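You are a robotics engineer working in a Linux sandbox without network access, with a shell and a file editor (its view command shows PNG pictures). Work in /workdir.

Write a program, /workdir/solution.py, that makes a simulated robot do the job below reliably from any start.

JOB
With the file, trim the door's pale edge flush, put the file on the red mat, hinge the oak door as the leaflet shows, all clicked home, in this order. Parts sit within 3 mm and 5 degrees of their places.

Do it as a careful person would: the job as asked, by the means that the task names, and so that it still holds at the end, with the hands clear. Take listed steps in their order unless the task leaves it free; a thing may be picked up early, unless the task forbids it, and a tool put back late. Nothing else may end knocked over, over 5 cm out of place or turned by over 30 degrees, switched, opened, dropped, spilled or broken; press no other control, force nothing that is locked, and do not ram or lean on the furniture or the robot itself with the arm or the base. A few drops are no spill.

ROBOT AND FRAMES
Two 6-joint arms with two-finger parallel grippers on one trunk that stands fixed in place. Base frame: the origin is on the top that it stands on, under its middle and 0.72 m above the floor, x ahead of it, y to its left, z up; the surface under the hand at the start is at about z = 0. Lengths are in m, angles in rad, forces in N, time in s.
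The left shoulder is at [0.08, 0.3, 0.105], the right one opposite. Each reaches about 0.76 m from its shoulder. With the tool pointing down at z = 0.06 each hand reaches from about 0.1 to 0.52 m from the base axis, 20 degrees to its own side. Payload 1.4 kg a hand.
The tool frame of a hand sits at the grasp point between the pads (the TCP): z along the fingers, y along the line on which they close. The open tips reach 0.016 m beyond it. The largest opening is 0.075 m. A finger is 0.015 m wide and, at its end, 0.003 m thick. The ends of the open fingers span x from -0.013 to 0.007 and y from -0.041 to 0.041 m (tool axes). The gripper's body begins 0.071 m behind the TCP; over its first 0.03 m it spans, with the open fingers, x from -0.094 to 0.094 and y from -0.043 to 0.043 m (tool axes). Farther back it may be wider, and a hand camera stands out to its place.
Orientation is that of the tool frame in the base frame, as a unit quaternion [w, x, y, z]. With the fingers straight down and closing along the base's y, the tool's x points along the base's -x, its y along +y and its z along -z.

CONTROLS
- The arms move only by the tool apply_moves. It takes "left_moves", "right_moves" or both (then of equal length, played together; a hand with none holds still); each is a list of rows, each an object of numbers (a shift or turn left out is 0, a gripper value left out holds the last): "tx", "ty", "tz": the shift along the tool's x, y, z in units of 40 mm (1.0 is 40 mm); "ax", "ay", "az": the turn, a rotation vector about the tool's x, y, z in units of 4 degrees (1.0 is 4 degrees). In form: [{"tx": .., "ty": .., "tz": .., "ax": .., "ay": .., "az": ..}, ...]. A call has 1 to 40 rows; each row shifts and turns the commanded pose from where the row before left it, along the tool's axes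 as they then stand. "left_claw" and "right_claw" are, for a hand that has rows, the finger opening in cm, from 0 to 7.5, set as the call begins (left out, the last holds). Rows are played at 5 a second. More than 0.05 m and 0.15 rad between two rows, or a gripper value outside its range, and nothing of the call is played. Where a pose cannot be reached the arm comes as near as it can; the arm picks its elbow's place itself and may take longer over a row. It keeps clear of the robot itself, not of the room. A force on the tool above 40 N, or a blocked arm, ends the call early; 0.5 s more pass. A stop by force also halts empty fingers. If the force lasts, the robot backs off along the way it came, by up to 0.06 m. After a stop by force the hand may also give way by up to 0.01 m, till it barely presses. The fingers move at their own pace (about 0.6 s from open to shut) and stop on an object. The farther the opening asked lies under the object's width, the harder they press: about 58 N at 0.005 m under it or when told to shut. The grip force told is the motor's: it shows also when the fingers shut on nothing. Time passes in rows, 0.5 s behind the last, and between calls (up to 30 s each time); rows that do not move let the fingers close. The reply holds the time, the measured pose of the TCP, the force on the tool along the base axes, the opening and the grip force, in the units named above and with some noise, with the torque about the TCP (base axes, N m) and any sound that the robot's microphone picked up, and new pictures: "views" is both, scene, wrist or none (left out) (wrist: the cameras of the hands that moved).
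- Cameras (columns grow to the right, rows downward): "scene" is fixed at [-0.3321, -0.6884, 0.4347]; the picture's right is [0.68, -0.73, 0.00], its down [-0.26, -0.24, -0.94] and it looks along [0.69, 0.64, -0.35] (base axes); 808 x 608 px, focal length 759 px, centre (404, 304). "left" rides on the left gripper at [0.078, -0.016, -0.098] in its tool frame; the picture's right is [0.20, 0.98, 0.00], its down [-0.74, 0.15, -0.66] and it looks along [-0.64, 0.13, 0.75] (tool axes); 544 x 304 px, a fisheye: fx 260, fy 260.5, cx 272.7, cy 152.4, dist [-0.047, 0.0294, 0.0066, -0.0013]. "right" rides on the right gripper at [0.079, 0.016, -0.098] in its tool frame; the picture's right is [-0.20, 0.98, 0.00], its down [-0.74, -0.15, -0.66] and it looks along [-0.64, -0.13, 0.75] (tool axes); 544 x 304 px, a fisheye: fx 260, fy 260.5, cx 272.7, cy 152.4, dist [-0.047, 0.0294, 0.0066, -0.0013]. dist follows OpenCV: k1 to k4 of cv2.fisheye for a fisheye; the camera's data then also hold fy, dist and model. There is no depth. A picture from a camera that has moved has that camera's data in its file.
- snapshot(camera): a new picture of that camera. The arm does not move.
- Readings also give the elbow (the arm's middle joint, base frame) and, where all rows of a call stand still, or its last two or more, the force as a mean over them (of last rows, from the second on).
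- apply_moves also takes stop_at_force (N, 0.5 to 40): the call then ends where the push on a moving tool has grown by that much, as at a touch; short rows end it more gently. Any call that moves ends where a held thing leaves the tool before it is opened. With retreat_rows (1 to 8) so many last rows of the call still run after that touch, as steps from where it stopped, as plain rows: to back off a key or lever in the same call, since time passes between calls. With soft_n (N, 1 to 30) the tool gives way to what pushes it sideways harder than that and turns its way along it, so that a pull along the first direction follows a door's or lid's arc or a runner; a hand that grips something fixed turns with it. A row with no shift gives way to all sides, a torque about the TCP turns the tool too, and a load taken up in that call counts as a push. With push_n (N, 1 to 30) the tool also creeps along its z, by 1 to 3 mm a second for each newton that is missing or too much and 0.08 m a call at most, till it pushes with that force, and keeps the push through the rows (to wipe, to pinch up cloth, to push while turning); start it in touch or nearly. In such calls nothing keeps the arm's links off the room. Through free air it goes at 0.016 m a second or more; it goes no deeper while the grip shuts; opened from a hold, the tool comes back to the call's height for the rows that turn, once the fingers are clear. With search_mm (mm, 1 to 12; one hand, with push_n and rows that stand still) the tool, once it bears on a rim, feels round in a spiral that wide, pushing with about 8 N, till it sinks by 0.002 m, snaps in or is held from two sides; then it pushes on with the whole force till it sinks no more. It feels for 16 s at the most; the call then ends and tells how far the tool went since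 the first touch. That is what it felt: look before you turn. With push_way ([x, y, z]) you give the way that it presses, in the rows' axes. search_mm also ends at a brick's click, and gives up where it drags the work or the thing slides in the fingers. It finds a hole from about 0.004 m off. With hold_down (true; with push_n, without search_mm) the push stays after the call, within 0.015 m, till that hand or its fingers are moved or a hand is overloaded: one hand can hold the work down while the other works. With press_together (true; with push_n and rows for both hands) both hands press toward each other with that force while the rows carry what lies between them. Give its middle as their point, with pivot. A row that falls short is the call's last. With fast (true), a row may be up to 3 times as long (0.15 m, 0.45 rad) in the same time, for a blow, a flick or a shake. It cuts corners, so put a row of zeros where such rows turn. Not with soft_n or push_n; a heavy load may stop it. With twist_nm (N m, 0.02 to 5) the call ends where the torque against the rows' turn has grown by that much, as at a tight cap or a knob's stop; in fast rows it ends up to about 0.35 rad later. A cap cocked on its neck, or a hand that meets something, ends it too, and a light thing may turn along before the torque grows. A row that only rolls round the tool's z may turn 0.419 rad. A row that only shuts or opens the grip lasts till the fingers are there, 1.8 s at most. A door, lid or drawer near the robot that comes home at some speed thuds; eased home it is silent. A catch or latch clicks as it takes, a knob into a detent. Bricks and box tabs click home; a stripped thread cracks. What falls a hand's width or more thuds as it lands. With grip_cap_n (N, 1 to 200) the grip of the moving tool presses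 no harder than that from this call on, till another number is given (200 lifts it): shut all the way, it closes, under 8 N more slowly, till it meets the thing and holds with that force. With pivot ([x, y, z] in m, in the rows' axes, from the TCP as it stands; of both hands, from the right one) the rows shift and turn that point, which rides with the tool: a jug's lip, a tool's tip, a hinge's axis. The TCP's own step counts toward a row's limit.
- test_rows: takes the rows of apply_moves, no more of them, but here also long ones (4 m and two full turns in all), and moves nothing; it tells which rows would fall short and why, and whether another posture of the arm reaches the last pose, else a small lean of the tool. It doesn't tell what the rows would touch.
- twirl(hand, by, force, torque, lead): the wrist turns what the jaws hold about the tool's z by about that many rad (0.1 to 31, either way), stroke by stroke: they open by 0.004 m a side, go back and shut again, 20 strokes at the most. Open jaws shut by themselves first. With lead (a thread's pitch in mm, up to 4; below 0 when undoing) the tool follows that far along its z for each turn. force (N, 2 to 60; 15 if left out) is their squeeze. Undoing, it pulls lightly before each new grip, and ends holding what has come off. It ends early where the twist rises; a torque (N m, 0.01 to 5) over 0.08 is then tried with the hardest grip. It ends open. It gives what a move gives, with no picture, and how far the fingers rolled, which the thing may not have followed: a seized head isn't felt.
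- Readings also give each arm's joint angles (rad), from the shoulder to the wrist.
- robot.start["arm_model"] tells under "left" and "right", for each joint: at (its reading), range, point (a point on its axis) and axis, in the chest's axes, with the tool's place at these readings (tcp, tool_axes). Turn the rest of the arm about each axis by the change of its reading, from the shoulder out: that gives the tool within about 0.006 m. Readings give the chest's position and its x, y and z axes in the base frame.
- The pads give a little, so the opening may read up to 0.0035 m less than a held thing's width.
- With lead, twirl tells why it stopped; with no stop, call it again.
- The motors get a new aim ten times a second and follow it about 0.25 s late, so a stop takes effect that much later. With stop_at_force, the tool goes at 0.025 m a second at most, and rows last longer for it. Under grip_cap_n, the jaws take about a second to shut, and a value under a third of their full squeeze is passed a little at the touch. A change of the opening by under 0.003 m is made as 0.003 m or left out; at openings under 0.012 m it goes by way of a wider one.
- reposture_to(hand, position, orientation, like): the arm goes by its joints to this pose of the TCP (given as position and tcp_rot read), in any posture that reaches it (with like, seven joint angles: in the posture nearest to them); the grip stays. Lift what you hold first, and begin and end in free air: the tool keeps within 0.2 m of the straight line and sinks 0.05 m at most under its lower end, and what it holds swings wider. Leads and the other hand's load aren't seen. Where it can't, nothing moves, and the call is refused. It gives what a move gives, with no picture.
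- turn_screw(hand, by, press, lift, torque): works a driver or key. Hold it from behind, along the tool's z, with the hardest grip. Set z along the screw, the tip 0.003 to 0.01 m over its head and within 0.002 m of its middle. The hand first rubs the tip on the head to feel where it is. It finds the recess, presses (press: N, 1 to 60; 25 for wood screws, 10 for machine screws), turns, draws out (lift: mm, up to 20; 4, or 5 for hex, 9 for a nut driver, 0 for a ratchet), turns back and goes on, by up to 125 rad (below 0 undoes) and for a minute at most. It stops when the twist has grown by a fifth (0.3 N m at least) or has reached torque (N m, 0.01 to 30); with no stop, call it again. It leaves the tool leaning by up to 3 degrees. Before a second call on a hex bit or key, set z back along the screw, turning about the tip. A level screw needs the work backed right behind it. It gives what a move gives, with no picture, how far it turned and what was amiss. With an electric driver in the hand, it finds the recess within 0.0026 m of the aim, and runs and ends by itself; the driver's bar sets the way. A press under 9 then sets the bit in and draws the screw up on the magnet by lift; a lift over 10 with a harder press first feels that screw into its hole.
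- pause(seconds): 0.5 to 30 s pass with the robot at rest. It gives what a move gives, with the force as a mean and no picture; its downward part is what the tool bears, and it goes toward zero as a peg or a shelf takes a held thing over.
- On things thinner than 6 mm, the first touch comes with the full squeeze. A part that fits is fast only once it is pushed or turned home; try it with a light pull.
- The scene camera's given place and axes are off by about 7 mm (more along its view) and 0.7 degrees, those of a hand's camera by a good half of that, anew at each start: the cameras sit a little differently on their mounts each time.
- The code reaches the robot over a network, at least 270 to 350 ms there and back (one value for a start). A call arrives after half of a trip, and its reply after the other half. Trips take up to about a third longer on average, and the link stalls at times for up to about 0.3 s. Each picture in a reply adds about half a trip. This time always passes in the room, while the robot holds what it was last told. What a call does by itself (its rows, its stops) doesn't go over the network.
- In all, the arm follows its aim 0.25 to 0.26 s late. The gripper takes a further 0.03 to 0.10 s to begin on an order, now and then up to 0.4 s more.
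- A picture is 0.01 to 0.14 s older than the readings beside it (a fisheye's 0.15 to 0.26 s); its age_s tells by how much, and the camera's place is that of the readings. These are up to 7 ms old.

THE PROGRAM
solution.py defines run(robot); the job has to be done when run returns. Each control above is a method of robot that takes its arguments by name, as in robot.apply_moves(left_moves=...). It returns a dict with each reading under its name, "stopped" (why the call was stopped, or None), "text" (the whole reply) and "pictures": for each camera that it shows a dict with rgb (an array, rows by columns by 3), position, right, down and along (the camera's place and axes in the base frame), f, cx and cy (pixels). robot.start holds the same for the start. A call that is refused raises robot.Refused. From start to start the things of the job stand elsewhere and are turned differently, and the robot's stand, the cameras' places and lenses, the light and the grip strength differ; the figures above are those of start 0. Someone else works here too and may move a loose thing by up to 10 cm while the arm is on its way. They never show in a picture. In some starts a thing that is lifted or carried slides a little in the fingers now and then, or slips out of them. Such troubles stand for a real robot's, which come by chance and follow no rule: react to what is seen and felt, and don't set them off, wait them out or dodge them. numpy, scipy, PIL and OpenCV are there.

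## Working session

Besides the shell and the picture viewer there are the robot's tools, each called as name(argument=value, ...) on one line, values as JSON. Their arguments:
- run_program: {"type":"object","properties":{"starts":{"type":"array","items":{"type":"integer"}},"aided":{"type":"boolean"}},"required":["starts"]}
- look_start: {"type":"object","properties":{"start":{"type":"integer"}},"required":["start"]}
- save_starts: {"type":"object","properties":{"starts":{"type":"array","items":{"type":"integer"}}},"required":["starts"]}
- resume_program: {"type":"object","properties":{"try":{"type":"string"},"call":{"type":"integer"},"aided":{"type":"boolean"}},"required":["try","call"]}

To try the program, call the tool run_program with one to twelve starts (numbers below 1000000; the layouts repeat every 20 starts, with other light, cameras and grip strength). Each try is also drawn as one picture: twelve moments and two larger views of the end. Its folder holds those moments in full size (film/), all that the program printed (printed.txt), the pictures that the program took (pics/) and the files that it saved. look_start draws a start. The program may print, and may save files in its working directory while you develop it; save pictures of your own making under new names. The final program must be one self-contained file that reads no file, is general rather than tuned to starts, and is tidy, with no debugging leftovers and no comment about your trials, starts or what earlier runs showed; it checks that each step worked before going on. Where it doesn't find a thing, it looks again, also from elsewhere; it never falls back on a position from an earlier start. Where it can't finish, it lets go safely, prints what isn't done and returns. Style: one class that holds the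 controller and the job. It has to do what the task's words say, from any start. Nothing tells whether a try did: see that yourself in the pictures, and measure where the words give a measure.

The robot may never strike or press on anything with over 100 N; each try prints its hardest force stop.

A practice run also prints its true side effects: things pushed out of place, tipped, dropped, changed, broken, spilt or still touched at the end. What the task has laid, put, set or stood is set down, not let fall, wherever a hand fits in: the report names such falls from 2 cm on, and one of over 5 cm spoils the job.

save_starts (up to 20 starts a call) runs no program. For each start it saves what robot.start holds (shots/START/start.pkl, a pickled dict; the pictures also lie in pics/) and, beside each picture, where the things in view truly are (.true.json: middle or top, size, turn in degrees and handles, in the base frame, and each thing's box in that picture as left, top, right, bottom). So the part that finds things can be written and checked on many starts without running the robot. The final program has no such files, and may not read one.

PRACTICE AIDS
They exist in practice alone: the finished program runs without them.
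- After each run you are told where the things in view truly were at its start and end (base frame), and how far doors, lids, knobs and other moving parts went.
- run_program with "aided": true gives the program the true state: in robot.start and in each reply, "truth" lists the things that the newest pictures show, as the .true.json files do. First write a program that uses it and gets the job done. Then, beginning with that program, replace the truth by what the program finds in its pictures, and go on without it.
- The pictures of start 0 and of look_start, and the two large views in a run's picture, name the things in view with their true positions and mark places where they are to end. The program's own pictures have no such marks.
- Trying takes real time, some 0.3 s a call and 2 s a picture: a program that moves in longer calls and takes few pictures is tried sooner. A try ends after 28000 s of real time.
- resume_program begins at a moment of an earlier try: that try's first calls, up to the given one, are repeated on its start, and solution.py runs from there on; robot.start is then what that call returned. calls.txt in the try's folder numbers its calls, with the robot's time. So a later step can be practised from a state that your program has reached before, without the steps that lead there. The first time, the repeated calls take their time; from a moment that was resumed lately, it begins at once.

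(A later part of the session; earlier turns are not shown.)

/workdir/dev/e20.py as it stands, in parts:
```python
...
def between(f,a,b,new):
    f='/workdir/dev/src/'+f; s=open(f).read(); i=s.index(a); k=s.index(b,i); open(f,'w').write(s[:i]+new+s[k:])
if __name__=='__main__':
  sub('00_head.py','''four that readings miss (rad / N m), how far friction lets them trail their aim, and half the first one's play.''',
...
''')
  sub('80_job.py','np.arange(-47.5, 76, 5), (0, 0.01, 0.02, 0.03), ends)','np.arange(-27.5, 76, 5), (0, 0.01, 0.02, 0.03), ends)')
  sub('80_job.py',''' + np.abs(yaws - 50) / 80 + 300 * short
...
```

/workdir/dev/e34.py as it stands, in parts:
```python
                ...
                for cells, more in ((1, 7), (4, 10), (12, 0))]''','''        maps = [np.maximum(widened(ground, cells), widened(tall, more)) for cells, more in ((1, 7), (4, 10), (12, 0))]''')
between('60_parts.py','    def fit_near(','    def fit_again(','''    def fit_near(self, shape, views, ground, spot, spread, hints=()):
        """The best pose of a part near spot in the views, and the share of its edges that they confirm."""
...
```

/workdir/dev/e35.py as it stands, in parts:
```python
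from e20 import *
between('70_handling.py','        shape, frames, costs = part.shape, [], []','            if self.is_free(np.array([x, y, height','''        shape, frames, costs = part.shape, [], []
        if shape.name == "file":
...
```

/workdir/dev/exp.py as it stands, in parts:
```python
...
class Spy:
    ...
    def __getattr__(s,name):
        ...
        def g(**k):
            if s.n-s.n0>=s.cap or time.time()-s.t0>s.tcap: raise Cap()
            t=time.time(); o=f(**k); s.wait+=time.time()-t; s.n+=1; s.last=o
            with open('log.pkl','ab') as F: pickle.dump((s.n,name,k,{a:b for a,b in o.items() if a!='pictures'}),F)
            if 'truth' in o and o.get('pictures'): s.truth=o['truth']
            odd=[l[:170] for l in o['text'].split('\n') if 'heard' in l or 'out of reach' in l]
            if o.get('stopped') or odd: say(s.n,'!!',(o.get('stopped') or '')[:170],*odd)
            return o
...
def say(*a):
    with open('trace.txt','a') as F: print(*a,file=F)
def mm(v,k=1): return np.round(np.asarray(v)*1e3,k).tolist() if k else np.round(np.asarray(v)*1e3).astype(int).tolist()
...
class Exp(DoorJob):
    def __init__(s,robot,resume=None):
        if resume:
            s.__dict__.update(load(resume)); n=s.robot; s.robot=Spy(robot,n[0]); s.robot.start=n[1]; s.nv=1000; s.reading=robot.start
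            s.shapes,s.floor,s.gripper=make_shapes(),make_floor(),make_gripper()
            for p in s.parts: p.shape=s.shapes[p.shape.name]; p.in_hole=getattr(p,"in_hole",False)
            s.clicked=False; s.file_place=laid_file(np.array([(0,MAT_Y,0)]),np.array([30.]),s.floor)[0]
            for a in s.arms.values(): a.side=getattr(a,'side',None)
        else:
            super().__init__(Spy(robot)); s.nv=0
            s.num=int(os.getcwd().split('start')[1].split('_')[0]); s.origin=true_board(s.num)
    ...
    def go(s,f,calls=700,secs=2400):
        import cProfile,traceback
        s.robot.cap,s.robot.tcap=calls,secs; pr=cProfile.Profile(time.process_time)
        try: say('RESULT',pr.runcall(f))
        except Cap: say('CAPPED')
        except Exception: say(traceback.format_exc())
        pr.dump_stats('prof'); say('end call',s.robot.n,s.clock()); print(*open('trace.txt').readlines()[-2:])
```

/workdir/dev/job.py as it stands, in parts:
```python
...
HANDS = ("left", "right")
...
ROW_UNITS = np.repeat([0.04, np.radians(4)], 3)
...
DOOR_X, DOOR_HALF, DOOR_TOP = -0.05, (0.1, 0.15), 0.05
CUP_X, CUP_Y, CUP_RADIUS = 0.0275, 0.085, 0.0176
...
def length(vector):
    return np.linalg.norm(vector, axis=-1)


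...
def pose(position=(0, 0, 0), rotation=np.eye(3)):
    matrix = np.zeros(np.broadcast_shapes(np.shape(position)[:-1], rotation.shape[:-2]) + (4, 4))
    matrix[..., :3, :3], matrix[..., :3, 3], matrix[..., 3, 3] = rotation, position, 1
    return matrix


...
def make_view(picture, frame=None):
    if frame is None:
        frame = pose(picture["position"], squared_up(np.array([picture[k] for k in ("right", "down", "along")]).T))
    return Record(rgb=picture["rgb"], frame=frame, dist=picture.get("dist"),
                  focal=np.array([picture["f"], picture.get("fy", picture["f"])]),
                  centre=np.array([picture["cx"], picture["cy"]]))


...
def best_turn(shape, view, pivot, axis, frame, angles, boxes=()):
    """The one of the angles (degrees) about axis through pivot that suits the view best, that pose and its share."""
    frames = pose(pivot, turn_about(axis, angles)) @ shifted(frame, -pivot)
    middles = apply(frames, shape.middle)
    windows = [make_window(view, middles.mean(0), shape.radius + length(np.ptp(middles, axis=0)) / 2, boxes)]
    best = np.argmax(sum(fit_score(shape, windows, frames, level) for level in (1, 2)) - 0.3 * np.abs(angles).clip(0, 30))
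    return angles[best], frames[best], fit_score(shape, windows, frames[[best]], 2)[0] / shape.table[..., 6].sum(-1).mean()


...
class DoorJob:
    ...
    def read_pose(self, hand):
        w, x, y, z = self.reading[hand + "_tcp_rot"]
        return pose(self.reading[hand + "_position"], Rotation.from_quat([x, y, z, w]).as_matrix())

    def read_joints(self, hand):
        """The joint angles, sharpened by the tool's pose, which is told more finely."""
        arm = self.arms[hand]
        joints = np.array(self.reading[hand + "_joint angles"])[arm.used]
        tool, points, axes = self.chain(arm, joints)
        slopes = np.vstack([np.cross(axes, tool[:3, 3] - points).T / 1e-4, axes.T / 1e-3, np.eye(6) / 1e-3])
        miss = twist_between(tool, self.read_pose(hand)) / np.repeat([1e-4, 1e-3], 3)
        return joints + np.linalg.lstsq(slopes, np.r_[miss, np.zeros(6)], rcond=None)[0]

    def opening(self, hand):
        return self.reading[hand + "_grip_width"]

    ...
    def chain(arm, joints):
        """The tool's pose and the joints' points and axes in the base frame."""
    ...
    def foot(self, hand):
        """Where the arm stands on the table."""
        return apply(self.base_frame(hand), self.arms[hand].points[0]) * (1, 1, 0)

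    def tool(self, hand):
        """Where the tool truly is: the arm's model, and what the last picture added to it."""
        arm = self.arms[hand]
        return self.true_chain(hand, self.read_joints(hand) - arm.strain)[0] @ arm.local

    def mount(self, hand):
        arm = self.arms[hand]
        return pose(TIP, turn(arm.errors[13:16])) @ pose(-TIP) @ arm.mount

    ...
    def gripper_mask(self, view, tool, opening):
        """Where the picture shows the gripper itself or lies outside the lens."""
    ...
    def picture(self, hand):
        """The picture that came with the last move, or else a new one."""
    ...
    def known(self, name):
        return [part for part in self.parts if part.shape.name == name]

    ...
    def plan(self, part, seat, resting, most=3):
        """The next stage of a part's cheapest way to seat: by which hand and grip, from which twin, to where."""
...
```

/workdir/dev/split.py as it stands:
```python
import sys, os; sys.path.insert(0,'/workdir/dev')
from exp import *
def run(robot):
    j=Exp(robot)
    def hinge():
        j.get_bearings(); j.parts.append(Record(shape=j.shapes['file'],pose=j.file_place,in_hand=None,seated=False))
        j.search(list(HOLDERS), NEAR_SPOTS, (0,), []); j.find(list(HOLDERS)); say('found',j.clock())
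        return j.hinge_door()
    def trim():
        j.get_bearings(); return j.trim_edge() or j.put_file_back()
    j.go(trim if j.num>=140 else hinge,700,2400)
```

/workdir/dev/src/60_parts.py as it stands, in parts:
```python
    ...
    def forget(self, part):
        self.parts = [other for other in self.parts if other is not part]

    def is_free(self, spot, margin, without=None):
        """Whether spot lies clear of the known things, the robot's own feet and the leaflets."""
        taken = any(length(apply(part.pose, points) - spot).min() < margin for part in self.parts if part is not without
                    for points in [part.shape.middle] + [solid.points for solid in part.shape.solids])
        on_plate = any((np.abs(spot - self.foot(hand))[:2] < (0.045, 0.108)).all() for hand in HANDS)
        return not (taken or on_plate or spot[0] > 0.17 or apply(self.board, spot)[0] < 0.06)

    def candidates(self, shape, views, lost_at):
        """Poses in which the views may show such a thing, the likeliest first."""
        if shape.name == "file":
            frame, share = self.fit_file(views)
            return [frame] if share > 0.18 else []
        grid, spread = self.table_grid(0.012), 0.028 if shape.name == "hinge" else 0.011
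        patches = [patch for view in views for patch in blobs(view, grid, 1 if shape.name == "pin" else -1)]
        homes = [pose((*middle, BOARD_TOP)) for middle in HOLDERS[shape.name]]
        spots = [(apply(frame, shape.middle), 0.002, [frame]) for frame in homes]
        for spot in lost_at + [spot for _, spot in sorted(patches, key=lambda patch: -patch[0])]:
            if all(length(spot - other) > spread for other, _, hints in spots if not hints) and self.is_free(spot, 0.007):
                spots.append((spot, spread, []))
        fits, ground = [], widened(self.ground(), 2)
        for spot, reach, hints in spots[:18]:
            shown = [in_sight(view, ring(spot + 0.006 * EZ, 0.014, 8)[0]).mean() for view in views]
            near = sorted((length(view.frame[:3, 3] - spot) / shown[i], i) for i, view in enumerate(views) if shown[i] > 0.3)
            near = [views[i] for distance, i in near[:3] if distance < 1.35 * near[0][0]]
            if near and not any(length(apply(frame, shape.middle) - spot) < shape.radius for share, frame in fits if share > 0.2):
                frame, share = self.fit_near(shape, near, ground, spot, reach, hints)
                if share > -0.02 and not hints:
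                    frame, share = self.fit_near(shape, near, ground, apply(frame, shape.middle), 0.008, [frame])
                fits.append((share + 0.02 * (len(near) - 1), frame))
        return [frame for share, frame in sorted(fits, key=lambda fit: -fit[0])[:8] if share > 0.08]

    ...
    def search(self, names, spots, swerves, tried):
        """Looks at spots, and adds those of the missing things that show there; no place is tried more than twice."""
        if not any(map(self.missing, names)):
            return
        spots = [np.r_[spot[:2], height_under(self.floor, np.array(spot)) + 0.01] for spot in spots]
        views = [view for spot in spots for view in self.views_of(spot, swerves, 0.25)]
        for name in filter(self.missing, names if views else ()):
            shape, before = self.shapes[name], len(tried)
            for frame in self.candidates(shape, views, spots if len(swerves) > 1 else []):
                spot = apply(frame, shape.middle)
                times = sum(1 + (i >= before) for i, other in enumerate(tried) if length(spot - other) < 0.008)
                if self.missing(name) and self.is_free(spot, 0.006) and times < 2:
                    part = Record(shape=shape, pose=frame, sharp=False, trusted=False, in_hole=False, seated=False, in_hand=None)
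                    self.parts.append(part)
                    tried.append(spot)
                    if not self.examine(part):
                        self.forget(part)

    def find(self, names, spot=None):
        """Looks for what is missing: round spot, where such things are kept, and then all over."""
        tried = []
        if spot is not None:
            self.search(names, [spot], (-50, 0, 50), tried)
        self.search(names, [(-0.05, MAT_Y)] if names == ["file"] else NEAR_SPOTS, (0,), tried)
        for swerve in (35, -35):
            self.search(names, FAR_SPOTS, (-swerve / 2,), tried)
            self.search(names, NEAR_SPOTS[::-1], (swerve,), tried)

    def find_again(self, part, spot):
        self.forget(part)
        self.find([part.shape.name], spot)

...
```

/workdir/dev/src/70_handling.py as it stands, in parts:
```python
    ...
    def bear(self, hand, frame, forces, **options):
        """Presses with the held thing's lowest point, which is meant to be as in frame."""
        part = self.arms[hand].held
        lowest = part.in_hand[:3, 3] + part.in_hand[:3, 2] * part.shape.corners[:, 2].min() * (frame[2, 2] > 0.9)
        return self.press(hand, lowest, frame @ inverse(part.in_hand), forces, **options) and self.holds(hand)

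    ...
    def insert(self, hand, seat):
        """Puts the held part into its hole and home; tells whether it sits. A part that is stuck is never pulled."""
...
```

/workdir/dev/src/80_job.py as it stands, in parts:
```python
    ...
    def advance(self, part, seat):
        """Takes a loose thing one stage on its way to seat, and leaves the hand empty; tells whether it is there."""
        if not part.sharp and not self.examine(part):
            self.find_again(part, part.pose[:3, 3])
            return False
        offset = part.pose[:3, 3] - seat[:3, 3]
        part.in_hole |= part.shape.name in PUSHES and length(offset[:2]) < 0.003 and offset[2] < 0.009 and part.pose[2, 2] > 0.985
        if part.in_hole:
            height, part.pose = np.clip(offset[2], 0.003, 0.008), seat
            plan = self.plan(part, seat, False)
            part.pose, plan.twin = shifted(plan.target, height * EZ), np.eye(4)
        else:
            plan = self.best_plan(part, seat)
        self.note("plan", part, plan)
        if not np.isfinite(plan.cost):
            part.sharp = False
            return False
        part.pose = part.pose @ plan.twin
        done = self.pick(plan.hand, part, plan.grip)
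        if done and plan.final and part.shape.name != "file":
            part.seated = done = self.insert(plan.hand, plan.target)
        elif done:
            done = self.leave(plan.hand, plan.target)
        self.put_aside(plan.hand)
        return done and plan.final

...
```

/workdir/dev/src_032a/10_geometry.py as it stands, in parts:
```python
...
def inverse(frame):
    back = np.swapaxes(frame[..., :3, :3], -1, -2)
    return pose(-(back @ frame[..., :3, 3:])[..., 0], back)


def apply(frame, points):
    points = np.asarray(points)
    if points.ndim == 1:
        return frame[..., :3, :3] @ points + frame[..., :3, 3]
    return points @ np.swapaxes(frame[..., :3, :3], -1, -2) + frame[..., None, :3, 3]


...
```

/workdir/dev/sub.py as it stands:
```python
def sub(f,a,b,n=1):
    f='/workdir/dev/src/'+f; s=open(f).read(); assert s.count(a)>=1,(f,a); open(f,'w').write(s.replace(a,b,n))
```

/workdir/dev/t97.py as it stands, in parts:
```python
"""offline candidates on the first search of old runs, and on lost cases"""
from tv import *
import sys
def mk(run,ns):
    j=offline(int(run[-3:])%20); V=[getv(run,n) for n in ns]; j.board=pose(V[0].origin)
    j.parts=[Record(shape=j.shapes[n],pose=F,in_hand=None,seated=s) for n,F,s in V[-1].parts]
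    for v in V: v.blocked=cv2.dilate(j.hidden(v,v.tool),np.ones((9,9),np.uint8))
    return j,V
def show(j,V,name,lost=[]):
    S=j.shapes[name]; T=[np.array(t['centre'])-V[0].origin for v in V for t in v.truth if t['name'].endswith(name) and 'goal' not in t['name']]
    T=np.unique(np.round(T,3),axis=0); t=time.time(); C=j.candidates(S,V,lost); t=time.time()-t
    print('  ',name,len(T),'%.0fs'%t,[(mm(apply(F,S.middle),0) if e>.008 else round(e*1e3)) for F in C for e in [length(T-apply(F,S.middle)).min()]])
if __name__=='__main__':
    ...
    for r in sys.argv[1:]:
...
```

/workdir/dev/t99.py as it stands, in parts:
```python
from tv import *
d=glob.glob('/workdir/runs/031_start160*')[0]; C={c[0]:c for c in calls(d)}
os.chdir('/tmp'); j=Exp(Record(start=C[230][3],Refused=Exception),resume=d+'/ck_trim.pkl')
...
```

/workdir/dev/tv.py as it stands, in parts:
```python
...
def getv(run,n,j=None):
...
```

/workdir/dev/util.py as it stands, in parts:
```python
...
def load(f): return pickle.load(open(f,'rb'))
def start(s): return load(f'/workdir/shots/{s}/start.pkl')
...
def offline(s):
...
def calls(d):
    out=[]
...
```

```bash
cd /workdir/dev; python - <<'E'
from e20 import *
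sub('70_handling.py','(frame[2, 2] > 0.9)\n        return self.press','(frame[..., 2, 2].min() > 0.9)\n        return self.press')
E
cat > mock.py <<'E'
"""ideal-arm mock for smoke tests: python mock.py run ck"""
import sys,os; sys.path.insert(0,'/workdir/dev')
from exp import *
class Mock:
    Refused=KeyboardInterrupt
    def __init__(s,st): s.start=st; s.r=dict(st); s.j=None; s.n=0; s.click=0.15; s.rnd=np.random.default_rng(int(os.environ.get('SEED',0)))
    def reply(s,hand,pic):
        r=dict(s.r,stopped=None,text='ok'+(' heard: snap' if s.rnd.random()<s.click*(s.j.arms[hand].strain is not 0.0 and np.any(s.j.arms[hand].strain)) else ''),pictures={hand:s.j.robot.start['pictures'][hand]} if pic else {}); return r
    def apply_moves(s,views='none',**k):
        for hand in HANDS:
            if hand+'_moves' not in k: continue
            rows=np.array([[r[c] for c in('tx','ty','tz','ax','ay','az')] for r in k[hand+'_moves']])*ROW_UNITS
            assert 1<=len(rows)<=40 and np.isfinite(rows).all() and length(rows[:,:3]).max()<.05 and length(rows[:,3:]).max()<.15
            arm=s.j.arms[hand]; q=arm.aim; T=s.j.chain(arm,q)[0]; w=Rotation.from_matrix(T[:3,:3]).as_quat()
            J=np.array(s.r[hand+'_joint angles'],float); J[arm.used]=q
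            s.r=dict(s.r); s.r.update({hand+'_position':T[:3,3],hand+'_tcp_rot':np.roll(w,1),hand+'_joint angles':J})
            if hand+'_claw' in k: s.r[hand+'_grip_width']=k[hand+'_claw']/100 or s.w
            return s.reply(hand,views=='wrist')
    def snapshot(s,camera): return s.reply(camera,True)
class Smoke(Exp):
    def look(s,hand):
        s.picture(hand); tool=s.tool(hand); v=make_view(s.robot.start['pictures'][hand],tool@s.mount(hand)); v.hand=hand; v.agree=1; v.tool=tool
        v.smooth=v.rgb.astype(np.float32); v.gripper=v.blocked=s.gripper_mask(v,tool,s.opening(hand)); s.last=v; return v
    def pick(s,hand,part,grip): s.robot.r.w=part.shape.grips.widths[grip]-.002; part.trusted=True; return super().pick(hand,part,grip)
    def examine(s,part): part.sharp=True; return True
    def hinge_yaw(s,v,y): super().hinge_yaw(v,y); [setattr(h,'seated',True) or setattr(h,'pose',pose((CUP_X,yy,DOOR_TOP))) for h,yy in zip(s.known('hinge'),(-CUP_Y,CUP_Y))]; return 0.
    def checkpoint(s,n): pass
if __name__=='__main__':
    d='/workdir/runs/'+sys.argv[1]; ck=d+'/ck_'+sys.argv[2]+'.pkl'; n=load(ck)['robot'][0]
    os.makedirs('/tmp/mock',exist_ok=True); os.chdir('/tmp/mock'); open('trace.txt','w').close(); open('log.pkl','w').close()
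    m=Mock({c[0]:c for c in calls(d)}[n][3]); j=Smoke(m,resume=ck); m.j=j
    if len(sys.argv)>3:
        for h,yy in zip(j.known('hinge'),(-CUP_Y,CUP_Y)): h.seated=True; h.pose=pose((CUP_X,yy,DOOR_TOP))
    j.go(j.hinge_door,int(os.environ.get('N',120)),300)
E
sh build.sh; ls ../runs | grep 032; export OMP_NUM_THREADS=1; (python -W ignore mock.py 032_start44 hinge; tail -30 /tmp/mock/trace.txt | cut -c1-170)
```

```text
032_start21
032_start22
032_start31
032_start33
032_start34
032_start37
032_start39
032_start45
032_start48
032_start50
032_start60
032_start64Traceback (most recent call last):
  File "/workdir/dev/mock.py", line 29, in <module>
    d='/workdir/runs/'+sys.argv[1]; ck=d+'/ck_'+sys.argv[2]+'.pkl'; n=load(ck)['robot'][0]
                                                                      ~~~~^^^^
  File "/workdir/dev/util.py", line 10, in load
    def load(f): return pickle.load(open(f,'rb'))
                                    ~~~~^^^^^^^^
FileNotFoundError: [Errno 2] No such file or directory: '/workdir/runs/032_start44/ck_hinge.pkl'
tail: cannot open '/tmp/mock/trace.txt' for reading: No such file or directory
```

```bash
cd /workdir/dev; export OMP_NUM_THREADS=1; (N=150 python -W ignore mock.py 032_start21 hinge; tail -32 /tmp/mock/trace.txt | cut -c1-170);  (N=200 python -W ignore mock.py 032_start21 hinge 1; grep -v rub /tmp/mock/trace.txt | tail -50 | cut -c1-170)
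```

```text
CAPPED
 end call 182 real 21 wait 0 cpu 21

112    yaw 0.085 -60.0 -0.138
114 v1000   touch [0.6, -0.7, -12.7] agree 1.00 err [20.0, -191.0, 33.9] t0 y-90.0
115    rub goal [2.0, 0.6] at [10.3, 2.1, -10.7] true [-174, -88, -47] slack 0.0 lead [0.0, 0.0]
116    back [  2.28   8.84 -10.17]
118    yaw 0.085 -7.5 -0.148
120 v1000   touch [0.9, -0.9, -12.8] agree 1.00 err [20.4, -191.2, 33.8] t0 y-90.0
121 !!  ok heard: snap
121    rub goal [2.0, 0.6] at [10.4, 2.0, -10.9] true [-174, -88, -47] slack 0.0 lead [0.0, 0.0]
124 PLAN pin [-185, 249, 11] t0 h39 c 10.9 left g15/4.1 y-6 p-2 s16 -> [-55, 200, 30] t0 h-60 y-60 p-2 s16 stage
125 v1000 hover pin [-186, 249, 11] t0 h-6 share -0.12 err [0.2, 0.3, -1.1] t0 y-127.0 moved [-0.7, 0.2, 0.0, 0.0, 0.0, 0.0]
130  shut miss [2.2, -5.9, 3.5, -1.6, -0.9, 0.2] w 0.013
137 PLAN pin [-59, 197, 24] t1 h-60 c 0.4 left g13/0.0 y-15 p7 s-1 -> [18, 109, 53] t0 h-45 y-45 p8 s0 final
138 v1000 hover pin [-59, 197, 24] t1 h-15 share -0.08 err [-59.0, -57.8, 5.5] t0 y-90.0 moved [-0.1, -0.0, 0.0, 0.0, 0.0, 0.0]
143  shut miss [4.7, -2.4, 6.8, -1.2, -1.3, -0.2] w 0.011
147 v1000   touch [-4.1, 2.3, -11.3] agree 1.00 err [15.4, -147.4, 35.3] t0 y-90.0
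148    rub goal [2.0, 0.6] at [15.4, 5.3, -9.7] true [142, -37, -47] slack 0.0 lead [0.0, 0.0]
152 !!  ok heard: snap
152 v1000   touch [-4.0, 2.3, -11.3] agree 1.00 err [15.4, -147.4, 35.3] t0 y-90.0
153    rub goal [2.0, 0.6] at [14.6, 5.2, -9.6] true [142, -37, -47] slack 0.0 lead [0.0, 0.0]
156 PLAN cover [74, 285, 18] t0 h-180 c 1.9 left g16/0.5 y0 p32 s0 -> [67, -85, 72] t0 h0 y-0 p32 s0 final
157 v1000 hover cover [73, 285, 18] t0 h0 share -0.23 err [-1.8, 0.2, -0.1] t0 y-90.0 moved [-1.3, 0.5, 0.0, 0.0, -0.0, 0.1]
162  shut miss [5.8, 2.2, 9.6, -0.1, -1.7, 1.0] w 0.014
166    rub goal [2.0, 0.6] at [2.8, 7.5, -18.0] true [8, 320, -60] slack 0.0 lead [0.0, 0.0]
167    back [-20.03   9.55 -23.09]
171    rub goal [2.0, 0.6] at [1.7, 9.4, -18.9] true [8, 320, -60] slack 0.0 lead [0.0, 0.0]
172    back [-21.46  11.56 -24.49]
176 !!  ok heard: snap
176    rub goal [2.0, 0.6] at [0.4, 11.7, -20.2] true [8, 320, -60] slack 0.0 lead [0.0, 0.0]
179 PLAN cover [74, 235, 19] t0 h0 c 0.5 left g16/0.0 y0 p8 s0 -> [67, 85, 72] t0 h0 y-0 p8 s0 final
180 v1000 hover cover [76, 234, 19] t0 h-1 share -0.20 err [1.5, -1.3, 0.3] t0 y-90.0 moved [2.1, -1.1, 0.0, 0.0, -0.0, -0.9]
CAPPED
end call 182 real 21 wait 0 cpu 21
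RESULT not every pin is fitted, and the steps after that are left
 end call 144 real 172 wait 0 cpu 172

32 PLAN pin [0, 344, 18] t0 h24 c 1.1 left g13/0.4 y9 p20 s0 -> [18, -109, 53] t0 h-60 y-60 p20 s0 final
33 v1000 hover pin [2, 345, 18] t0 h9 share -0.11 err [2.2, -0.3, -0.4] t0 y-90.0 moved [1.7, 0.5, 0.0, 0.0, 0.0, 0.0]
38  shut miss [5.3, 1.0, 7.8, -0.1, -1.7, -0.3] w 0.011
40    yaw -0.085 -68.5 -0.159
42 v1000   touch [-5.5, 11.7, -22.6] agree 1.00 err [14.0, -348.5, 24.0] t0 y-90.0
44 !!  ok heard: snap
44    back [ -2.54  19.74 -20.22]
47 PLAN pin [0, 255, 17] t0 h130 c 0.9 left g13/0.4 y-20 p16 s0 -> [18, -61, 53] t0 h-60 y-60 p16 s0 final
48 v1000 hover pin [0, 255, 17] t0 h-20 share -0.05 err [-0.0, -0.4, -1.0] t0 y-90.0 moved [-0.1, -0.1, 0.0, 0.0, 0.0, 0.0]
53  shut miss [5.5, -0.9, 7.7, -0.7, -1.6, -0.3] w 0.011
57 v1000   touch [-6.0, 8.3, -19.3] agree 1.00 err [13.5, -311.4, 27.3] t0 y-90.0
62 v1000   touch [-6.3, 7.5, -19.3] agree 1.00 err [13.2, -312.2, 27.3] t0 y-90.0
67 v1000   touch [-6.1, 7.0, -19.3] agree 1.00 err [13.3, -312.7, 27.4] t0 y-90.0
75 PLAN pin [-7, 257, 11] t2 h-19 c inf left g13/0.0 y-19 p2 s-0 -> [-45, 385, 27] t180 h-165 y15 p-0 s-0 stage
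75 PLAN pin [-7, 257, 11] t2 h-19 c inf left g13/0.0 y-19 p2 s-0 -> [-45, 385, 27] t180 h-165 y15 p-0 s-0 stage
75 PLAN pin [-7, 257, 11] t2 h-19 c inf left g13/0.0 y-19 p2 s-0 -> [-45, 385, 27] t180 h-165 y15 p-0 s-0 stage
75 PLAN pin [-7, 257, 11] t2 h-19 c inf left g13/0.0 y-19 p2 s-0 -> [-45, 385, 27] t180 h-165 y15 p-0 s-0 stage
75 PLAN pin [-7, 257, 11] t2 h-19 c inf left g13/0.0 y-19 p2 s-0 -> [-45, 385, 27] t180 h-165 y15 p-0 s-0 stage
75 PLAN pin [-7, 257, 11] t2 h-19 c inf left g13/0.0 y-19 p2 s-0 -> [-45, 385, 27] t180 h-165 y15 p-0 s-0 stage
75 PLAN pin [-7, 257, 11] t2 h-19 c inf left g13/0.0 y-19 p2 s-0 -> [-45, 385, 27] t180 h-165 y15 p-0 s-0 stage
75 PLAN pin [0, 299, 17] t0 h167 c 0.7 left g13/0.0 y2 p-0 s0 -> [18, 61, 53] t0 h-60 y-60 p0 s0 final
76 v1000 hover pin [0, 299, 17] t0 h2 share -0.17 err [0.1, -0.9, -1.0] t0 y-90.0 moved [0.0, -0.2, 0.0, 0.0, 0.0, 0.0]
81  shut miss [5.7, 2.2, 6.7, 0.4, -1.7, 0.8] w 0.011
83    yaw 0.085 -47.5 -0.156
85 v1000   touch [1.0, -0.6, -12.7] agree 1.00 err [20.5, -190.9, 33.9] t0 y-90.0
86 !!  ok heard: snap
89 PLAN pin [-185, 249, 11] t0 h39 c 10.9 left g15/4.1 y-6 p-2 s16 -> [-55, 200, 30] t0 h-60 y-60 p-2 s16 stage
90 v1000 hover pin [-186, 249, 11] t0 h-6 share -0.12 err [0.2, 0.3, -1.1] t0 y-127.0 moved [-0.7, 0.3, 0.0, 0.0, 0.0, 0.0]
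95  shut miss [2.2, -5.9, 3.5, -1.6, -0.9, 0.2] w 0.013
102 PLAN pin [-59, 197, 24] t1 h-60 c 0.4 left g13/0.0 y-15 p7 s-1 -> [18, 109, 53] t0 h-45 y-45 p8 s0 final
103 v1000 hover pin [-59, 197, 24] t1 h-15 share -0.08 err [-59.0, -57.8, 5.5] t0 y-90.0 moved [-0.1, -0.0, 0.0, 0.0, 0.0, 0.0]
108  shut miss [4.7, -2.4, 6.8, -1.2, -1.3, -0.2] w 0.011
112 v1000   touch [-4.1, 2.3, -11.3] agree 1.00 err [15.4, -147.4, 35.3] t0 y-90.0
117 v1000   touch [-4.0, 2.3, -11.3] agree 1.00 err [15.4, -147.4, 35.3] t0 y-90.0
122 v1000   touch [-4.0, 2.3, -11.2] agree 1.00 err [15.5, -147.4, 35.4] t0 y-90.0
130 PLAN pin [-61, 200, 19] t2 h-15 c 0.3 left g13/0.0 y-15 p6 s-1 -> [18, 109, 53] t0 h-45 y-45 p8 s0 final
131 v1000 hover pin [-61, 200, 19] t2 h-15 share -0.08 err [-61.5, -54.6, 1.0] t0 y-90.0 moved [-0.2, 0.5, 0.0, 0.0, 0.0, 0.0]
136  shut miss [3.9, -4.4, 6.7, -1.3, -1.2, 0.4] w 0.011
140 v1000   touch [-4.1, 2.4, -11.3] agree 1.00 err [15.3, -147.3, 35.3] t0 y-90.0
141 !!  ok heard: snap
144 PLAN pin [-7, 257, 11] t2 h-19 c inf left g13/0.0 y-19 p2 s-0 -> [-45, 385, 27] t180 h-165 y15 p-0 s-0 stage
144 PLAN pin [-7, 257, 11] t2 h-19 c inf left g13/0.0 y-19 p2 s-0 -> [-45, 385, 27] t180 h-165 y15 p-0 s-0 stage
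144 PLAN pin [-7, 257, 11] t2 h-19 c inf left g13/0.0 y-19 p2 s-0 -> [-45, 385, 27] t180 h-165 y15 p-0 s-0 stage
144 PLAN pin [-7, 257, 11] t2 h-19 c inf left g13/0.0 y-19 p2 s-0 -> [-45, 385, 27] t180 h-165 y15 p-0 s-0 stage
144 PLAN pin [-7, 257, 11] t2 h-19 c inf left g13/0.0 y-19 p2 s-0 -> [-45, 385, 27] t180 h-165 y15 p-0 s-0 stage
144 PLAN pin [-7, 257, 11] t2 h-19 c inf left g13/0.0 y-19 p2 s-0 -> [-45, 385, 27] t180 h-165 y15 p-0 s-0 stage
144 PLAN pin [-7, 257, 11] t2 h-19 c inf left g13/0.0 y-19 p2 s-0 -> [-45, 385, 27] t180 h-165 y15 p-0 s-0 stage
144 PLAN pin [-7, 257, 11] t2 h-19 c inf left g13/0.0 y-19 p2 s-0 -> [-45, 385, 27] t180 h-165 y15 p-0 s-0 stage
RESULT not every pin is fitted, and the steps after that are left
end call 144 real 172 wait 0 cpu 172
```

```bash
cd /workdir/dev; grep -n "" ../runs/032_start64/trace.txt | cut -c1-150 | sed -n 1,50p; cat tv.py | head -30
```

```text
1:18 v16 examine hinge [-119, 234, 17] t0 h0 share 0.40 err [0.6, -0.9, -0.2] t0 y-90.0
2:20 v18 examine hinge [-120, 334, 18] t0 h-0 share 0.38 err [-0.3, -0.7, 0.4] t0 y-90.0
3:22 v20 examine pin [-187, 439, 11] t0 h72 share 0.33 err [1.4, -0.7, -1.1] t0 y-90.0
4:24 v22 examine pin [0, 210, 17] t0 h-0 share 0.31 err [0.4, -0.3, -0.9] t0 y-90.0
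5:26 v24 examine pin [-109, 476, 7] t90 h-95 share 0.47 err [1.1, -0.7, 0.7] t91 y177.0
6:29 v26 examine pin [-164, -146, 46] t90 h-89 share 0.02 err [69.0, -370.1, 40.4] t91 y108.0
7:32 v28 examine pin [-85, 234, 26] t90 h178 share 0.16 err [-83.6, 23.9, 9.2] t0 y-90.0
8:34 v30 examine cover [75, 285, 19] t0 h-180 share 0.53 err [-0.5, -0.3, 0.4] t0 y-90.0
9:36 v32 examine cover [75, 235, 19] t0 h180 share 0.55 err [-0.4, -0.2, 0.5] t0 y-90.0
10:found real 399 wait 179 cpu 56
11:checkpoint hinge call 36 real 399 wait 179 cpu 56
12:36 PLAN hinge [-119, 234, 17] t0 h0 c 1.7 left g15/0.0 y0 p20 s0 -> [28, -85, 50] t0 h0 y-0 p20 s0 final
13:37 v33 hover hinge [-119, 235, 17] t0 h0 share 0.24 err [-0.0, -0.3, -0.2] t0 y-90.0 moved [-0.7, 0.6, -0.0, -0.0, 0.0, 0.1]
14:39  shut miss [-0.3, -0.4, -0.1, -0.1, 0.3, -0.3] w 0.0153
15:40 !! stopped in row 5 (left hand): the held thing left the tool; the commanded pose is now the measured one
16:54    look v43 agree 0.55 twist [-0.6, 0.3, -0.1]
17:65 v52 examine hinge [-85, 179, 55] t55 h-175 share -0.06 err [-15.6, -61.8, 30.1] t0 y-92.0
18:67 v54 examine hinge [-119, 334, 18] t0 h0 share 0.37 err [0.0, -0.8, 0.4] t0 y-90.0
19:75 v62 examine hinge [-169, -62, 36] t49 h-173 share -0.04 err [-87.8, -298.8, 34.1] t0 y-92.0
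20:77 v64 examine hinge [-192, 224, 19] t0 h-91 share -0.07 err [-99.0, -35.3, 0.4] t0 y-92.0
21:79 v66 examine hinge [28, 67, 68] t35 h163 share -0.09 err [104.8, -159.3, 61.0] t0 y-92.0
22:81    look v68 agree 0.48 twist [0.0, -0.8, -0.2]
23:82    look v69 agree 0.00 twist [0.0, 0.0, 0.0]
24:93 v79 examine hinge [158, -16, 33] t27 h-93 share -0.01 err [252.9, -275.5, 7.3] t0 y-92.0
25:100 PLAN hinge [-120, 334, 18] t0 h-0 c 2.1 left g15/0.0 y-0 p20 s0 -> [28, -85, 50] t0 h0 y-0 p20 s0 final
26:101 v86 hover hinge [-120, 335, 18] t0 h-0 share 0.24 err [-0.6, -0.3, 0.4] t0 y-90.0 moved [-0.4, 0.3, 0.0, -0.0, 0.0, 0.1]
27:105  shut miss [0.6, -0.0, 0.1, -0.1, -0.1, -0.4] w 0.0153
28:107 v87  in hand [0.6, -3.5, 8.8] share 0.13 agree 0.94 [22, -85, 67] t9 h-0 err [-2.3, -0.4, -1.5] t1 y-90.0
29:108 v88  in hand [0.4, -0.0, 0.3] share 0.11 agree 0.95 [26, -83, 68] t1 h0 err [-2.1, -0.5, -2.1] t8 y-90.0
30:Traceback (most recent call last):
31:  File "/workdir/dev/exp.py", line 82, in go
32:    try: say('RESULT',pr.runcall(f))
33:                      ~~~~~~~~~~^^^
35:    return func(*args, **kw)
36:  File "solution.py", line 8, in hinge
37:    return j.hinge_door()
38:           ~~~~~~~~~~~~^^
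39:  File "/workdir/dev/exp.py", line 76, in hinge_door
40:    s.checkpoint('hinge'); return super().hinge_door()
41:                                  ~~~~~~~~~~~~~~~~~~^^
42:  File "/workdir/dev/job.py", line 1779, in hinge_door
43:    self.advance(seat.part, seat.pose)
44:    ~~~~~~~~~~~~^^^^^^^^^^^^^^^^^^^^^^
45:  File "/workdir/dev/job.py", line 1755, in advance
46:    part.seated = done = self.insert(plan.hand, plan.target)
47:                         ~~~~~~~~~~~^^^^^^^^^^^^^^^^^^^^^^^^
48:  File "/workdir/dev/job.py", line 1690, in insert
49:    if again or self.seek_hole(hand, mouth, way):
50:                ~~~~~~~~~~~~~~^^^^^^^^^^^^^^^^^^
from exp import *
SH=make_shapes()
def getv(run,n,j=None):
    d=glob.glob(f'/workdir/runs/{run}*')[0]; v=load(f'{d}/v{n:03d}.pkl'); v.smooth=cv2.GaussianBlur(v.rgb.astype(np.float32),(0,0),.7)
    v.gripper=DoorJob.gripper_mask(None,v,v.tool,v.opening); return v
def overlay(v,items,scale=2,crop=None,gamma=.8):
    im=big(v,scale,gamma)
    for shape,F,col in items:
        way=unit((v.frame[:3,3]-apply(F,shape.middle))@F[:3,:3]); rows=shape.table[round(np.degrees(np.arccos(way[2]))/10),round(np.degrees(np.arctan2(way[1],way[0]))/10)%36]
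        dots(im,v,apply(F,rows[:,:3]),scale,col,.9)
    if crop is not None:
        P,h=crop; c=np.round((project(v,P)+.5)*scale).astype(int); h*=scale; im=np.pad(im,((2*h,)*2,(2*h,)*2,(0,0)))[c[1]+h:c[1]+3*h,c[0]+h:c[0]+3*h]
    return im[::-1,::-1].copy()
def label(im,t): cv2.putText(im,t,(3,13),0,.45,(0,255,0)); return im
```

```bash
cd /workdir/dev; sed -n 1,390p src/30_shapes.py | awk '/^def make_floor/,/^def make_gripper/' | head -60; awk '/^def blobs/,0' src/30_shapes.py; awk '/^def rest_cost/,/^def levelled/' src/30_shapes.py
```

```text
def make_floor():
    """The heights of table, board and door. Holes are drawn wide, so that their parts fit in with ease."""
    floor = np.zeros(MAP_SIZE, np.float32)
    draw_level(floor, rectangle(-BOARD_HALF[0], *BOARD_HALF), BOARD_TOP)
    draw_level(floor, rectangle(-MAT_HALF[0], *MAT_HALF), MAT_TOP, (0, MAT_Y))
    for x, y in zip(*combinations((-0.1, 0.1), (-0.15, 0.15))):
        draw_level(floor, rectangle(-0.016, 0.016, 0.016), 0.041, (DOOR_X + x, y))
    draw_level(floor, rectangle(-DOOR_HALF[0], *DOOR_HALF), DOOR_TOP, (DOOR_X, 0))
    for y in (CUP_Y, -CUP_Y):
        draw_level(floor, circle(CUP_RADIUS + 0.002), 0.038, (CUP_X, y))
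        for side in (HOLE_Y, -HOLE_Y):
            draw_level(floor, circle(0.004), 0.041, (HOLE_X, y + side))
    for middle in HOLDERS["hinge"]:
        draw_level(floor, circle(CUP_RADIUS + 0.002), 0.006, middle)
        draw_level(floor, rectangle(0.053, 0.063, 0.005), 0.026, middle)
    for middle in HOLDERS["pin"]:
        draw_level(floor, circle(0.004), 0.005, middle)
    for middle in HOLDERS["cover"]:
        draw_level(floor, rectangle(-0.012, 0.012, 0.004), 0.011, middle)
    return floor


def widened(heights, cells):
    return cv2.dilate(heights, cv2.getStructuringElement(cv2.MORPH_ELLIPSE, (2 * cells + 1,) * 2))


def gap_under(heights, points):
    return (points[..., 2] - height_under(heights, points)).min(-1)


def dropped(shape, frames, floor):
    """The part's poses, raised or lowered until it touches the floor."""
    return shifted(frames, -gap_under(floor, apply(frames, shape.corners))[..., None] * EZ)


def laid_file(spots, yaws, floor):
    """The poses in which the file comes to rest with its middle over spots; yaws are in degrees."""
    along, turns = np.linspace(-0.1885, 0.1885, 36), turn_about(EZ, yaws)
    tops = height_under(floor, apply(pose(spots, turns), np.outer(along, EX))) + np.where(along < -0.086, 0.0108, 0.0027)
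    back, front = along[along < FILE_BALANCE, None], along[along > FILE_BALANCE]
    slopes = (tops[:, None, len(back):] - tops[:, :len(back), None]) / (front - back)
    heights = (tops[:, :len(back), None] + slopes * (FILE_BALANCE - back)).reshape(len(tops), -1)
    slopes = slopes.reshape(len(tops), -1)[np.arange(len(tops)), heights.argmax(1)]
    return pose(np.c_[spots[:, :2], heights.max(1) - slopes * FILE_BALANCE], turns @ turn_about(EY, -np.degrees(np.arctan(slopes))))


def filing_contact(yaw):
    """The point of the blade, just beyond the fingers, that bears on the door's edge."""
    ahead = 0.006 + 0.0045 / np.cos(np.radians(yaw))
    return np.stack(np.broadcast_arrays(FILE_GRIP + ahead, -0.0125 * np.sign(yaw), -0.003), -1)


def filing_pose(y, yaw):
    """The file with its tip a little raised, on the edge at y or as near to that as it can go without running off.

    At the door's corner it keeps farther back, so that the fingers do not catch on that.
    """
    y = np.sign(yaw) * np.minimum(np.sign(yaw) * y, DOOR_HALF[1] - 0.022)
    edge = np.stack(np.broadcast_arrays(EDGE_X - 0.003 * (np.sign(yaw) * y < -0.12), y, DOOR_TOP), -1)
    tilt = np.minimum(3.5, 5 * np.cos(np.radians(yaw)))
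def blobs(view, grid, shade):
    """Small pale or dark patches on the grid that are less brown than wood, as (strength, spot)."""
    colours, seen = grid_colours(view, grid)
    image = shade * (colours[..., 2] if shade > 0 else colours.mean(2))
    around = np.maximum(*(cv2.morphologyEx(image, cv2.MORPH_OPEN, np.ones(size)) for size in ((27, 1), (1, 27))))
    if seen.sum() < 100:
        return []
    brown = colours[..., 0] - colours[..., 2]
    neutral = np.clip((max(np.percentile(brown[seen], 90), 0.45) - brown - 0.06) / 0.1, 0, 1)
    strength = cv2.GaussianBlur((image - around) * neutral * cv2.erode(np.uint8(seen), None), (0, 0), 2 - shade / 2)
    known = sample(cv2.erode(view.blocked, np.ones((7, 7), np.uint8)), project(view, grid), 1, cv2.INTER_NEAREST)
    peaks = (strength == cv2.dilate(strength, np.ones((9, 9)))) & (strength > 0.08) & (known == 0)
    return list(zip(strength[peaks], grid[peaks]))

def rest_cost(shape, frames, floor, ground):
    """Counts against poses that sink into the floor, float or hang over the ground, lean or are upside down."""
    corners, give = apply(frames, shape.corners), 0.06 * shape.radius
    gaps = -gap_under(floor, corners) - give, gap_under(ground, corners) - give, gap_under(ground, frames[:, None, :3, 3]) - 0.018
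    lean = np.degrees(np.arccos((frames[:, 2, :3] @ shape.ups.T).max(1).clip(-1, 1)))
    faults = (2000, 1000, 2000) @ np.clip(gaps, 0, 0.008) + np.minimum(lean / 3, 3) + 2 * (frames[:, 2, 2] < -0.9)
    return shape.radius * 80 * faults


def fit_shape(shape, windows, frames, cost, random, freedom=np.ones(6), stages=((0, 40), (1, 14), (2, 5), (2, 2))):
    """Climbs from the best of these poses to the one that suits the windows; returns it and its score."""
    for stage, (level, keep) in enumerate(stages):
        scores = fit_score(shape, windows, frames, level) - cost(frames)
        best = np.argsort(-scores)[:keep]
        frames, scores, brood = frames[best], scores[best], 160 // len(best) + 4
        for _ in range(8):
            sizes = 0.003 * 0.55 ** stage * random.uniform(0.3, 1, (len(frames), brood, 1)) ** 2
            twists = random.normal(size=(len(frames), brood, 6)) * sizes * np.repeat([1, 1.2 / shape.radius], 3)
            twists[:, ::2] *= (1, 1, 0, 0, 0, 1)
            middles = frames @ pose(shape.middle)
            tried = (nudged(middles[:, None], twists * freedom) @ pose(-shape.middle)).reshape(-1, 4, 4)
            results = (fit_score(shape, windows, tried, level) - cost(tried)).reshape(-1, brood)
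            better = results.max(1) > scores
            frames[better] = tried[np.arange(len(frames)) * brood + results.argmax(1)][better]
            scores = np.maximum(scores, results.max(1))
    return frames[scores.argmax()], scores.max()


def rest_guesses(shape, rest, spot, spread, count, floor, random):
    """Poses in which the part might lie within spread of spot."""
    leans = random.normal(size=(count, 3)) * (0.28, 0.28, 0) * (random.random((count, 1)) < 0.5)
    rotations = turn_about(EZ, random.uniform(0, 360, count)) @ turn(leans) @ rest
    middles = spot + random.uniform(-spread, spread, (count, 3))
    return dropped(shape, pose(middles - rotations @ shape.middle, rotations), floor)


def levelled(shape, frame):
```

```bash
cd /workdir/dev; python - <<'E'
from e20 import *
between('60_parts.py','        taken = any(length(apply(part.pose, points)','        on_plate =','''        solids = [(apply(inverse(part.pose), spot), solid.corners) for part in self.parts if part is not without
                  for solid in part.shape.solids]
        taken = any(length(point - np.clip(point, corners.min(0), corners.max(0))) < margin for point, corners in solids)
''')
between('60_parts.py','        return [frame for share, frame in sorted(fits','    def examine','''        frames = np.array([frame for share, frame in sorted(fits, key=lambda fit: -fit[0]) if share > 0.08]).reshape(-1, 4, 4)
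        middles = apply(frames, shape.middle[None])[:, 0]
        return frames[~np.tril(length(middles[:, None] - middles) < 0.008, -1).any(1)][:8]

''')
sub('60_parts.py','''                    part = Record(shape=shape, pose=frame, sharp=False, trusted=False, in_hole=False, seated=False, in_hand=None)
''','''                    part = Record(shape=shape, pose=frame, sharp=False, trusted=False, in_hole=False, seated=False,
                                  in_hand=None, misses=0)
''')
sub('60_parts.py','''    def find(self, names, spot=None):
        """Looks for what is missing: round spot, where such things are kept, and then all over."""
        tried = []
''','''    def find(self, names, spot=None, left_out=()):
        """Looks for what is missing: round spot, where such things are kept, and then all over."""
        tried = 2 * list(left_out)
''')
sub('80_job.py','''        if not part.sharp and not self.examine(part):
            self.find_again(part, part.pose[:3, 3])
            return False
''','''        if part.misses > 4:
            self.forget(part)
            self.find([part.shape.name], left_out=[apply(part.pose, part.shape.middle)])
            return False
        if not part.sharp and not self.examine(part):
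            self.find_again(part, part.pose[:3, 3])
            return False
''')
sub('80_job.py','''        if not np.isfinite(plan.cost):
            part.sharp = False
            return False
        part.pose = part.pose @ plan.twin
        done = self.pick(plan.hand, part, plan.grip)
''','''        if not np.isfinite(plan.cost):
            part.sharp, part.misses = False, part.misses + 2
            return False
        part.pose = part.pose @ plan.twin
        done = self.pick(plan.hand, part, plan.grip)
        part.misses = 0 if done else part.misses + 1
''')
E
sh build.sh; grep -n "def apply" -A6 src/10_geometry.py; grep -n "in_hole" exp.py split.py; sed -i 's/p.in_hole=getattr(p,"in_hole",False)/p.misses=getattr(p,"misses",0)/' exp.py
for r in 45 48 37; do grep -n "examine" ../runs/032_start$r/trace.txt | cut -c1-120 | head -12; done
```

```text
43:def apply(frame, points):
44-    points = np.asarray(points)
45-    if points.ndim == 1:
46-        return frame[..., :3, :3] @ points + frame[..., :3, 3]
47-    return points @ np.swapaxes(frame[..., :3, :3], -1, -2) + frame[..., None, :3, 3]
48-
49-
exp.py:30:            for p in s.parts: p.shape=s.shapes[p.shape.name]; p.in_hole=getattr(p,"in_hole",False)
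1:18 v16 examine hinge [-194, 380, 15] t17 h-44 share 0.28 err [0.4, -0.6, -0.8] t19 y-135.0
2:20 v18 examine hinge [-119, 235, 18] t0 h-0 share 0.34 err [0.2, -0.5, 0.3] t0 y-90.0
3:22 v20 examine pin [-223, 155, 6] t90 h171 share 0.56 err [0.4, -0.7, -0.0] t91 y-98.0
4:24 v22 examine pin [-78, 441, 12] t0 h-17 share 0.34 err [0.8, -1.6, -0.5] t0 y70.0
5:24 v22 examine pin False share 0.00 no truth
6:26 v24 examine pin [-163, 137, 46] t57 h-73 share 0.07 err [61.4, -20.2, 39.4] t91 y-98.0
7:26 v24 examine pin False share 0.00 no truth
8:28 v26 examine cover [74, 285, 19] t0 h0 share 0.55 err [-1.0, 0.0, 0.3] t0 y-90.0
9:30 v28 examine cover [74, 235, 19] t7 h-0 share 0.54 err [-0.9, -0.3, 0.7] t0 y-90.0
10:38 v36 examine pin [0, 300, 17] t0 h113 share 0.32 err [-0.0, -0.2, -0.6] t0 y-90.0
11:38 v36 examine pin False share 0.00 no truth
12:40 v38 examine pin [-164, -135, 48] t90 h-91 share 0.08 err [59.9, -292.5, 41.9] t91 y-98.0
1:20 v16 examine hinge [-119, 235, 18] t0 h-0 share 0.41 err [-0.1, -0.3, 0.5] t0 y-90.0
2:22 v18 examine hinge [-119, 334, 18] t0 h-0 share 0.36 err [0.1, -0.6, 1.0] t0 y-90.0
3:24 v20 examine pin [-210, 145, 11] t43 h-93 share -0.12 err [-0.6, -96.8, 2.9] t91 y121.0
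4:24 v20 examine pin False share 0.00 no truth
5:26 v22 examine pin [0, 209, 17] t0 h-151 share 0.29 err [0.2, -0.8, -1.1] t0 y-90.0
6:28 v24 examine pin [-64, 439, 11] t0 h16 share 0.31 err [2.0, -0.5, -1.2] t0 y162.0
7:30 v26 examine cover [75, 235, 18] t0 h0 share 0.57 err [-0.3, 0.0, -0.1] t0 y-90.0
8:32 v28 examine cover [75, 285, 19] t0 h0 share 0.56 err [-0.4, 0.2, 0.1] t0 y-90.0
9:42 v36 examine pin [-209, 240, 7] t90 h-150 share 0.40 err [0.6, -0.3, -0.4] t91 y121.0
10:42 v36 examine pin False share 0.00 no truth
11:45 v38 examine pin [-163, -134, 47] t90 h87 share 0.06 err [45.9, -376.2, 39.7] t91 y121.0
12:47 v40 examine pin [-174, -145, 22] t90 h92 share 0.08 err [35.2, -384.8, 15.0] t91 y121.0
1:20 v16 examine hinge [-119, 235, 18] t0 h0 share 0.41 err [0.1, -0.4, 0.9] t0 y-90.0
2:22 v18 examine hinge [-120, 334, 19] t0 h0 share 0.32 err [-1.2, -0.5, 1.3] t0 y-90.0
3:24 v20 examine pin [-223, 208, 7] t90 h16 share 0.41 err [-0.1, -0.8, 0.7] t91 y106.0
4:24 v20 examine pin False share 0.00 no truth
5:26 v22 examine pin [0, 344, 18] t0 h83 share 0.34 err [-0.1, -0.7, -0.1] t0 y-90.0
6:26 v22 examine pin False share 0.00 no truth
7:28 v24 examine cover [-186, 308, 5] t41 h90 share 0.38 err [0.1, 0.0, -0.4] t41 y0.0
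8:30 v26 examine cover [-52, 446, 5] t41 h16 share 0.26 err [0.5, -0.2, -0.3] t41 y106.0
9:40 v34 examine pin [0, 299, 17] t0 h-79 share 0.33 err [0.3, -0.7, -0.9] t0 y-90.0
10:43 v36 examine pin [-163, -137, 46] t62 h71 share 0.07 err [61.1, -345.6, 39.7] t91 y106.0
11:46 v38 examine pin [0, 254, 17] t0 h-160 share 0.36 err [-0.1, -0.5, -0.6] t0 y-90.0
```

```bash
cd /workdir/dev; python - <<'E'
from e20 import *
between('60_parts.py','        on_plate =','    def candidates','''        on_plate = any((np.abs(spot - self.foot(hand))[:2] < (0.045, 0.108)).all() for hand in HANDS)
        on_block = length(np.abs(spot - (DOOR_X, 0, DOOR_TOP)) - (*DOOR_HALF, 0)) < 0.022
        return not (taken or on_plate or on_block or spot[0] > 0.17 or apply(self.board, spot)[0] < 0.06)

''')
sub('60_parts.py',"clear of the known things, the robot's own feet and the leaflets.","clear of the known things, the robot's own feet, the door's corner blocks and the leaflets.")
sub('60_parts.py',"apply(frames, shape.middle[None])[:, 0]","apply(frames, shape.middle)")
E
sh build.sh; cat > t100.py <<'E'
from t97 import *
for r in sys.argv[1:]:
    run='032_start'+r; n=min(int(l.split()[1][1:]) for l in open(f'/workdir/runs/{run}/trace.txt') if 'examine' in l)
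    j=offline(int(r)%20); V=[getv(run,k) for k in range(n-7,n-1)]; j.board=pose(V[0].origin)
    j.parts=[Record(shape=j.shapes[nm],pose=F,in_hand=None,seated=s) for nm,F,s in getv(run,n+3).parts if nm!='pin']
    for v in V: v.blocked=cv2.dilate(v.gripper,np.ones((9,9),np.uint8))
    print(run); show(j,V,'pin')
E
export OMP_NUM_THREADS=1; python t100.py 45 48 37 64 & python t100.py 60 21 22 50 > /tmp/b.txt; wait; cat /tmp/b.txt
```

```text
032_start45
   pin 4 10s [1, 2, 2, [-138, 224, 25], 2, [-116, 235, 16], [-175, -162, 28], [-112, 220, 22]]
032_start48
   pin 4 9s [2, 2, [-139, 325, 25], 2, 1, [-120, 228, 29], [-135, 251, 19], [-113, 252, 22]]
032_start37
   pin 4 9s [1, [-140, 227, 26], 3, 2, 3, [-138, 248, 24], [-138, 164, 47], [-119, 228, 28]]
032_start64
   pin 4 9s [2, 1, [-135, 323, 21], 2, [-173, -153, 28], [-117, 235, 16], [-112, 317, 24], [-114, 253, 23]]
032_start60
   pin 4 9s [2, 1, 2, [-119, 337, 15], [-115, 255, 24], [-122, 323, 19], [-120, 230, 28], [-136, 224, 21]]
032_start21
   pin 4 8s [2, 1, 1, 2, [-123, 313, 24], [-177, -158, 31], [-120, 230, 29], [-147, -176, 29]]
032_start22
   pin 4 9s [2, 2, 1, 1, [-116, 235, 16], [-117, 335, 16], [-111, 318, 22], [-112, 219, 22]]
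032_start50
   pin 4 8s [0, 1, 1, 1, [-138, 219, 26], [-175, -151, 28], [-114, 232, 22], [-137, -176, 25]]
```

```bash
cd /workdir/dev; python - <<'E'
from e20 import *
sub('60_parts.py','''        return frames[~np.tril(length(middles[:, None] - middles) < 0.008, -1).any(1)][:8]
''','''        repeats = np.tril(length(middles[:, None] - middles) < 0.008, -1).any(1)
        return [frame for frame, spot in zip(frames[~repeats], middles[~repeats]) if self.is_free(spot, 0.006)][:6]
''')
E
sh build.sh; export OMP_NUM_THREADS=1; python t100.py 45; cp split.py ../solution.py
```

```text
032_start45
   pin 4 8s [1, 2, 2, 2, [-175, -162, 28]]
```

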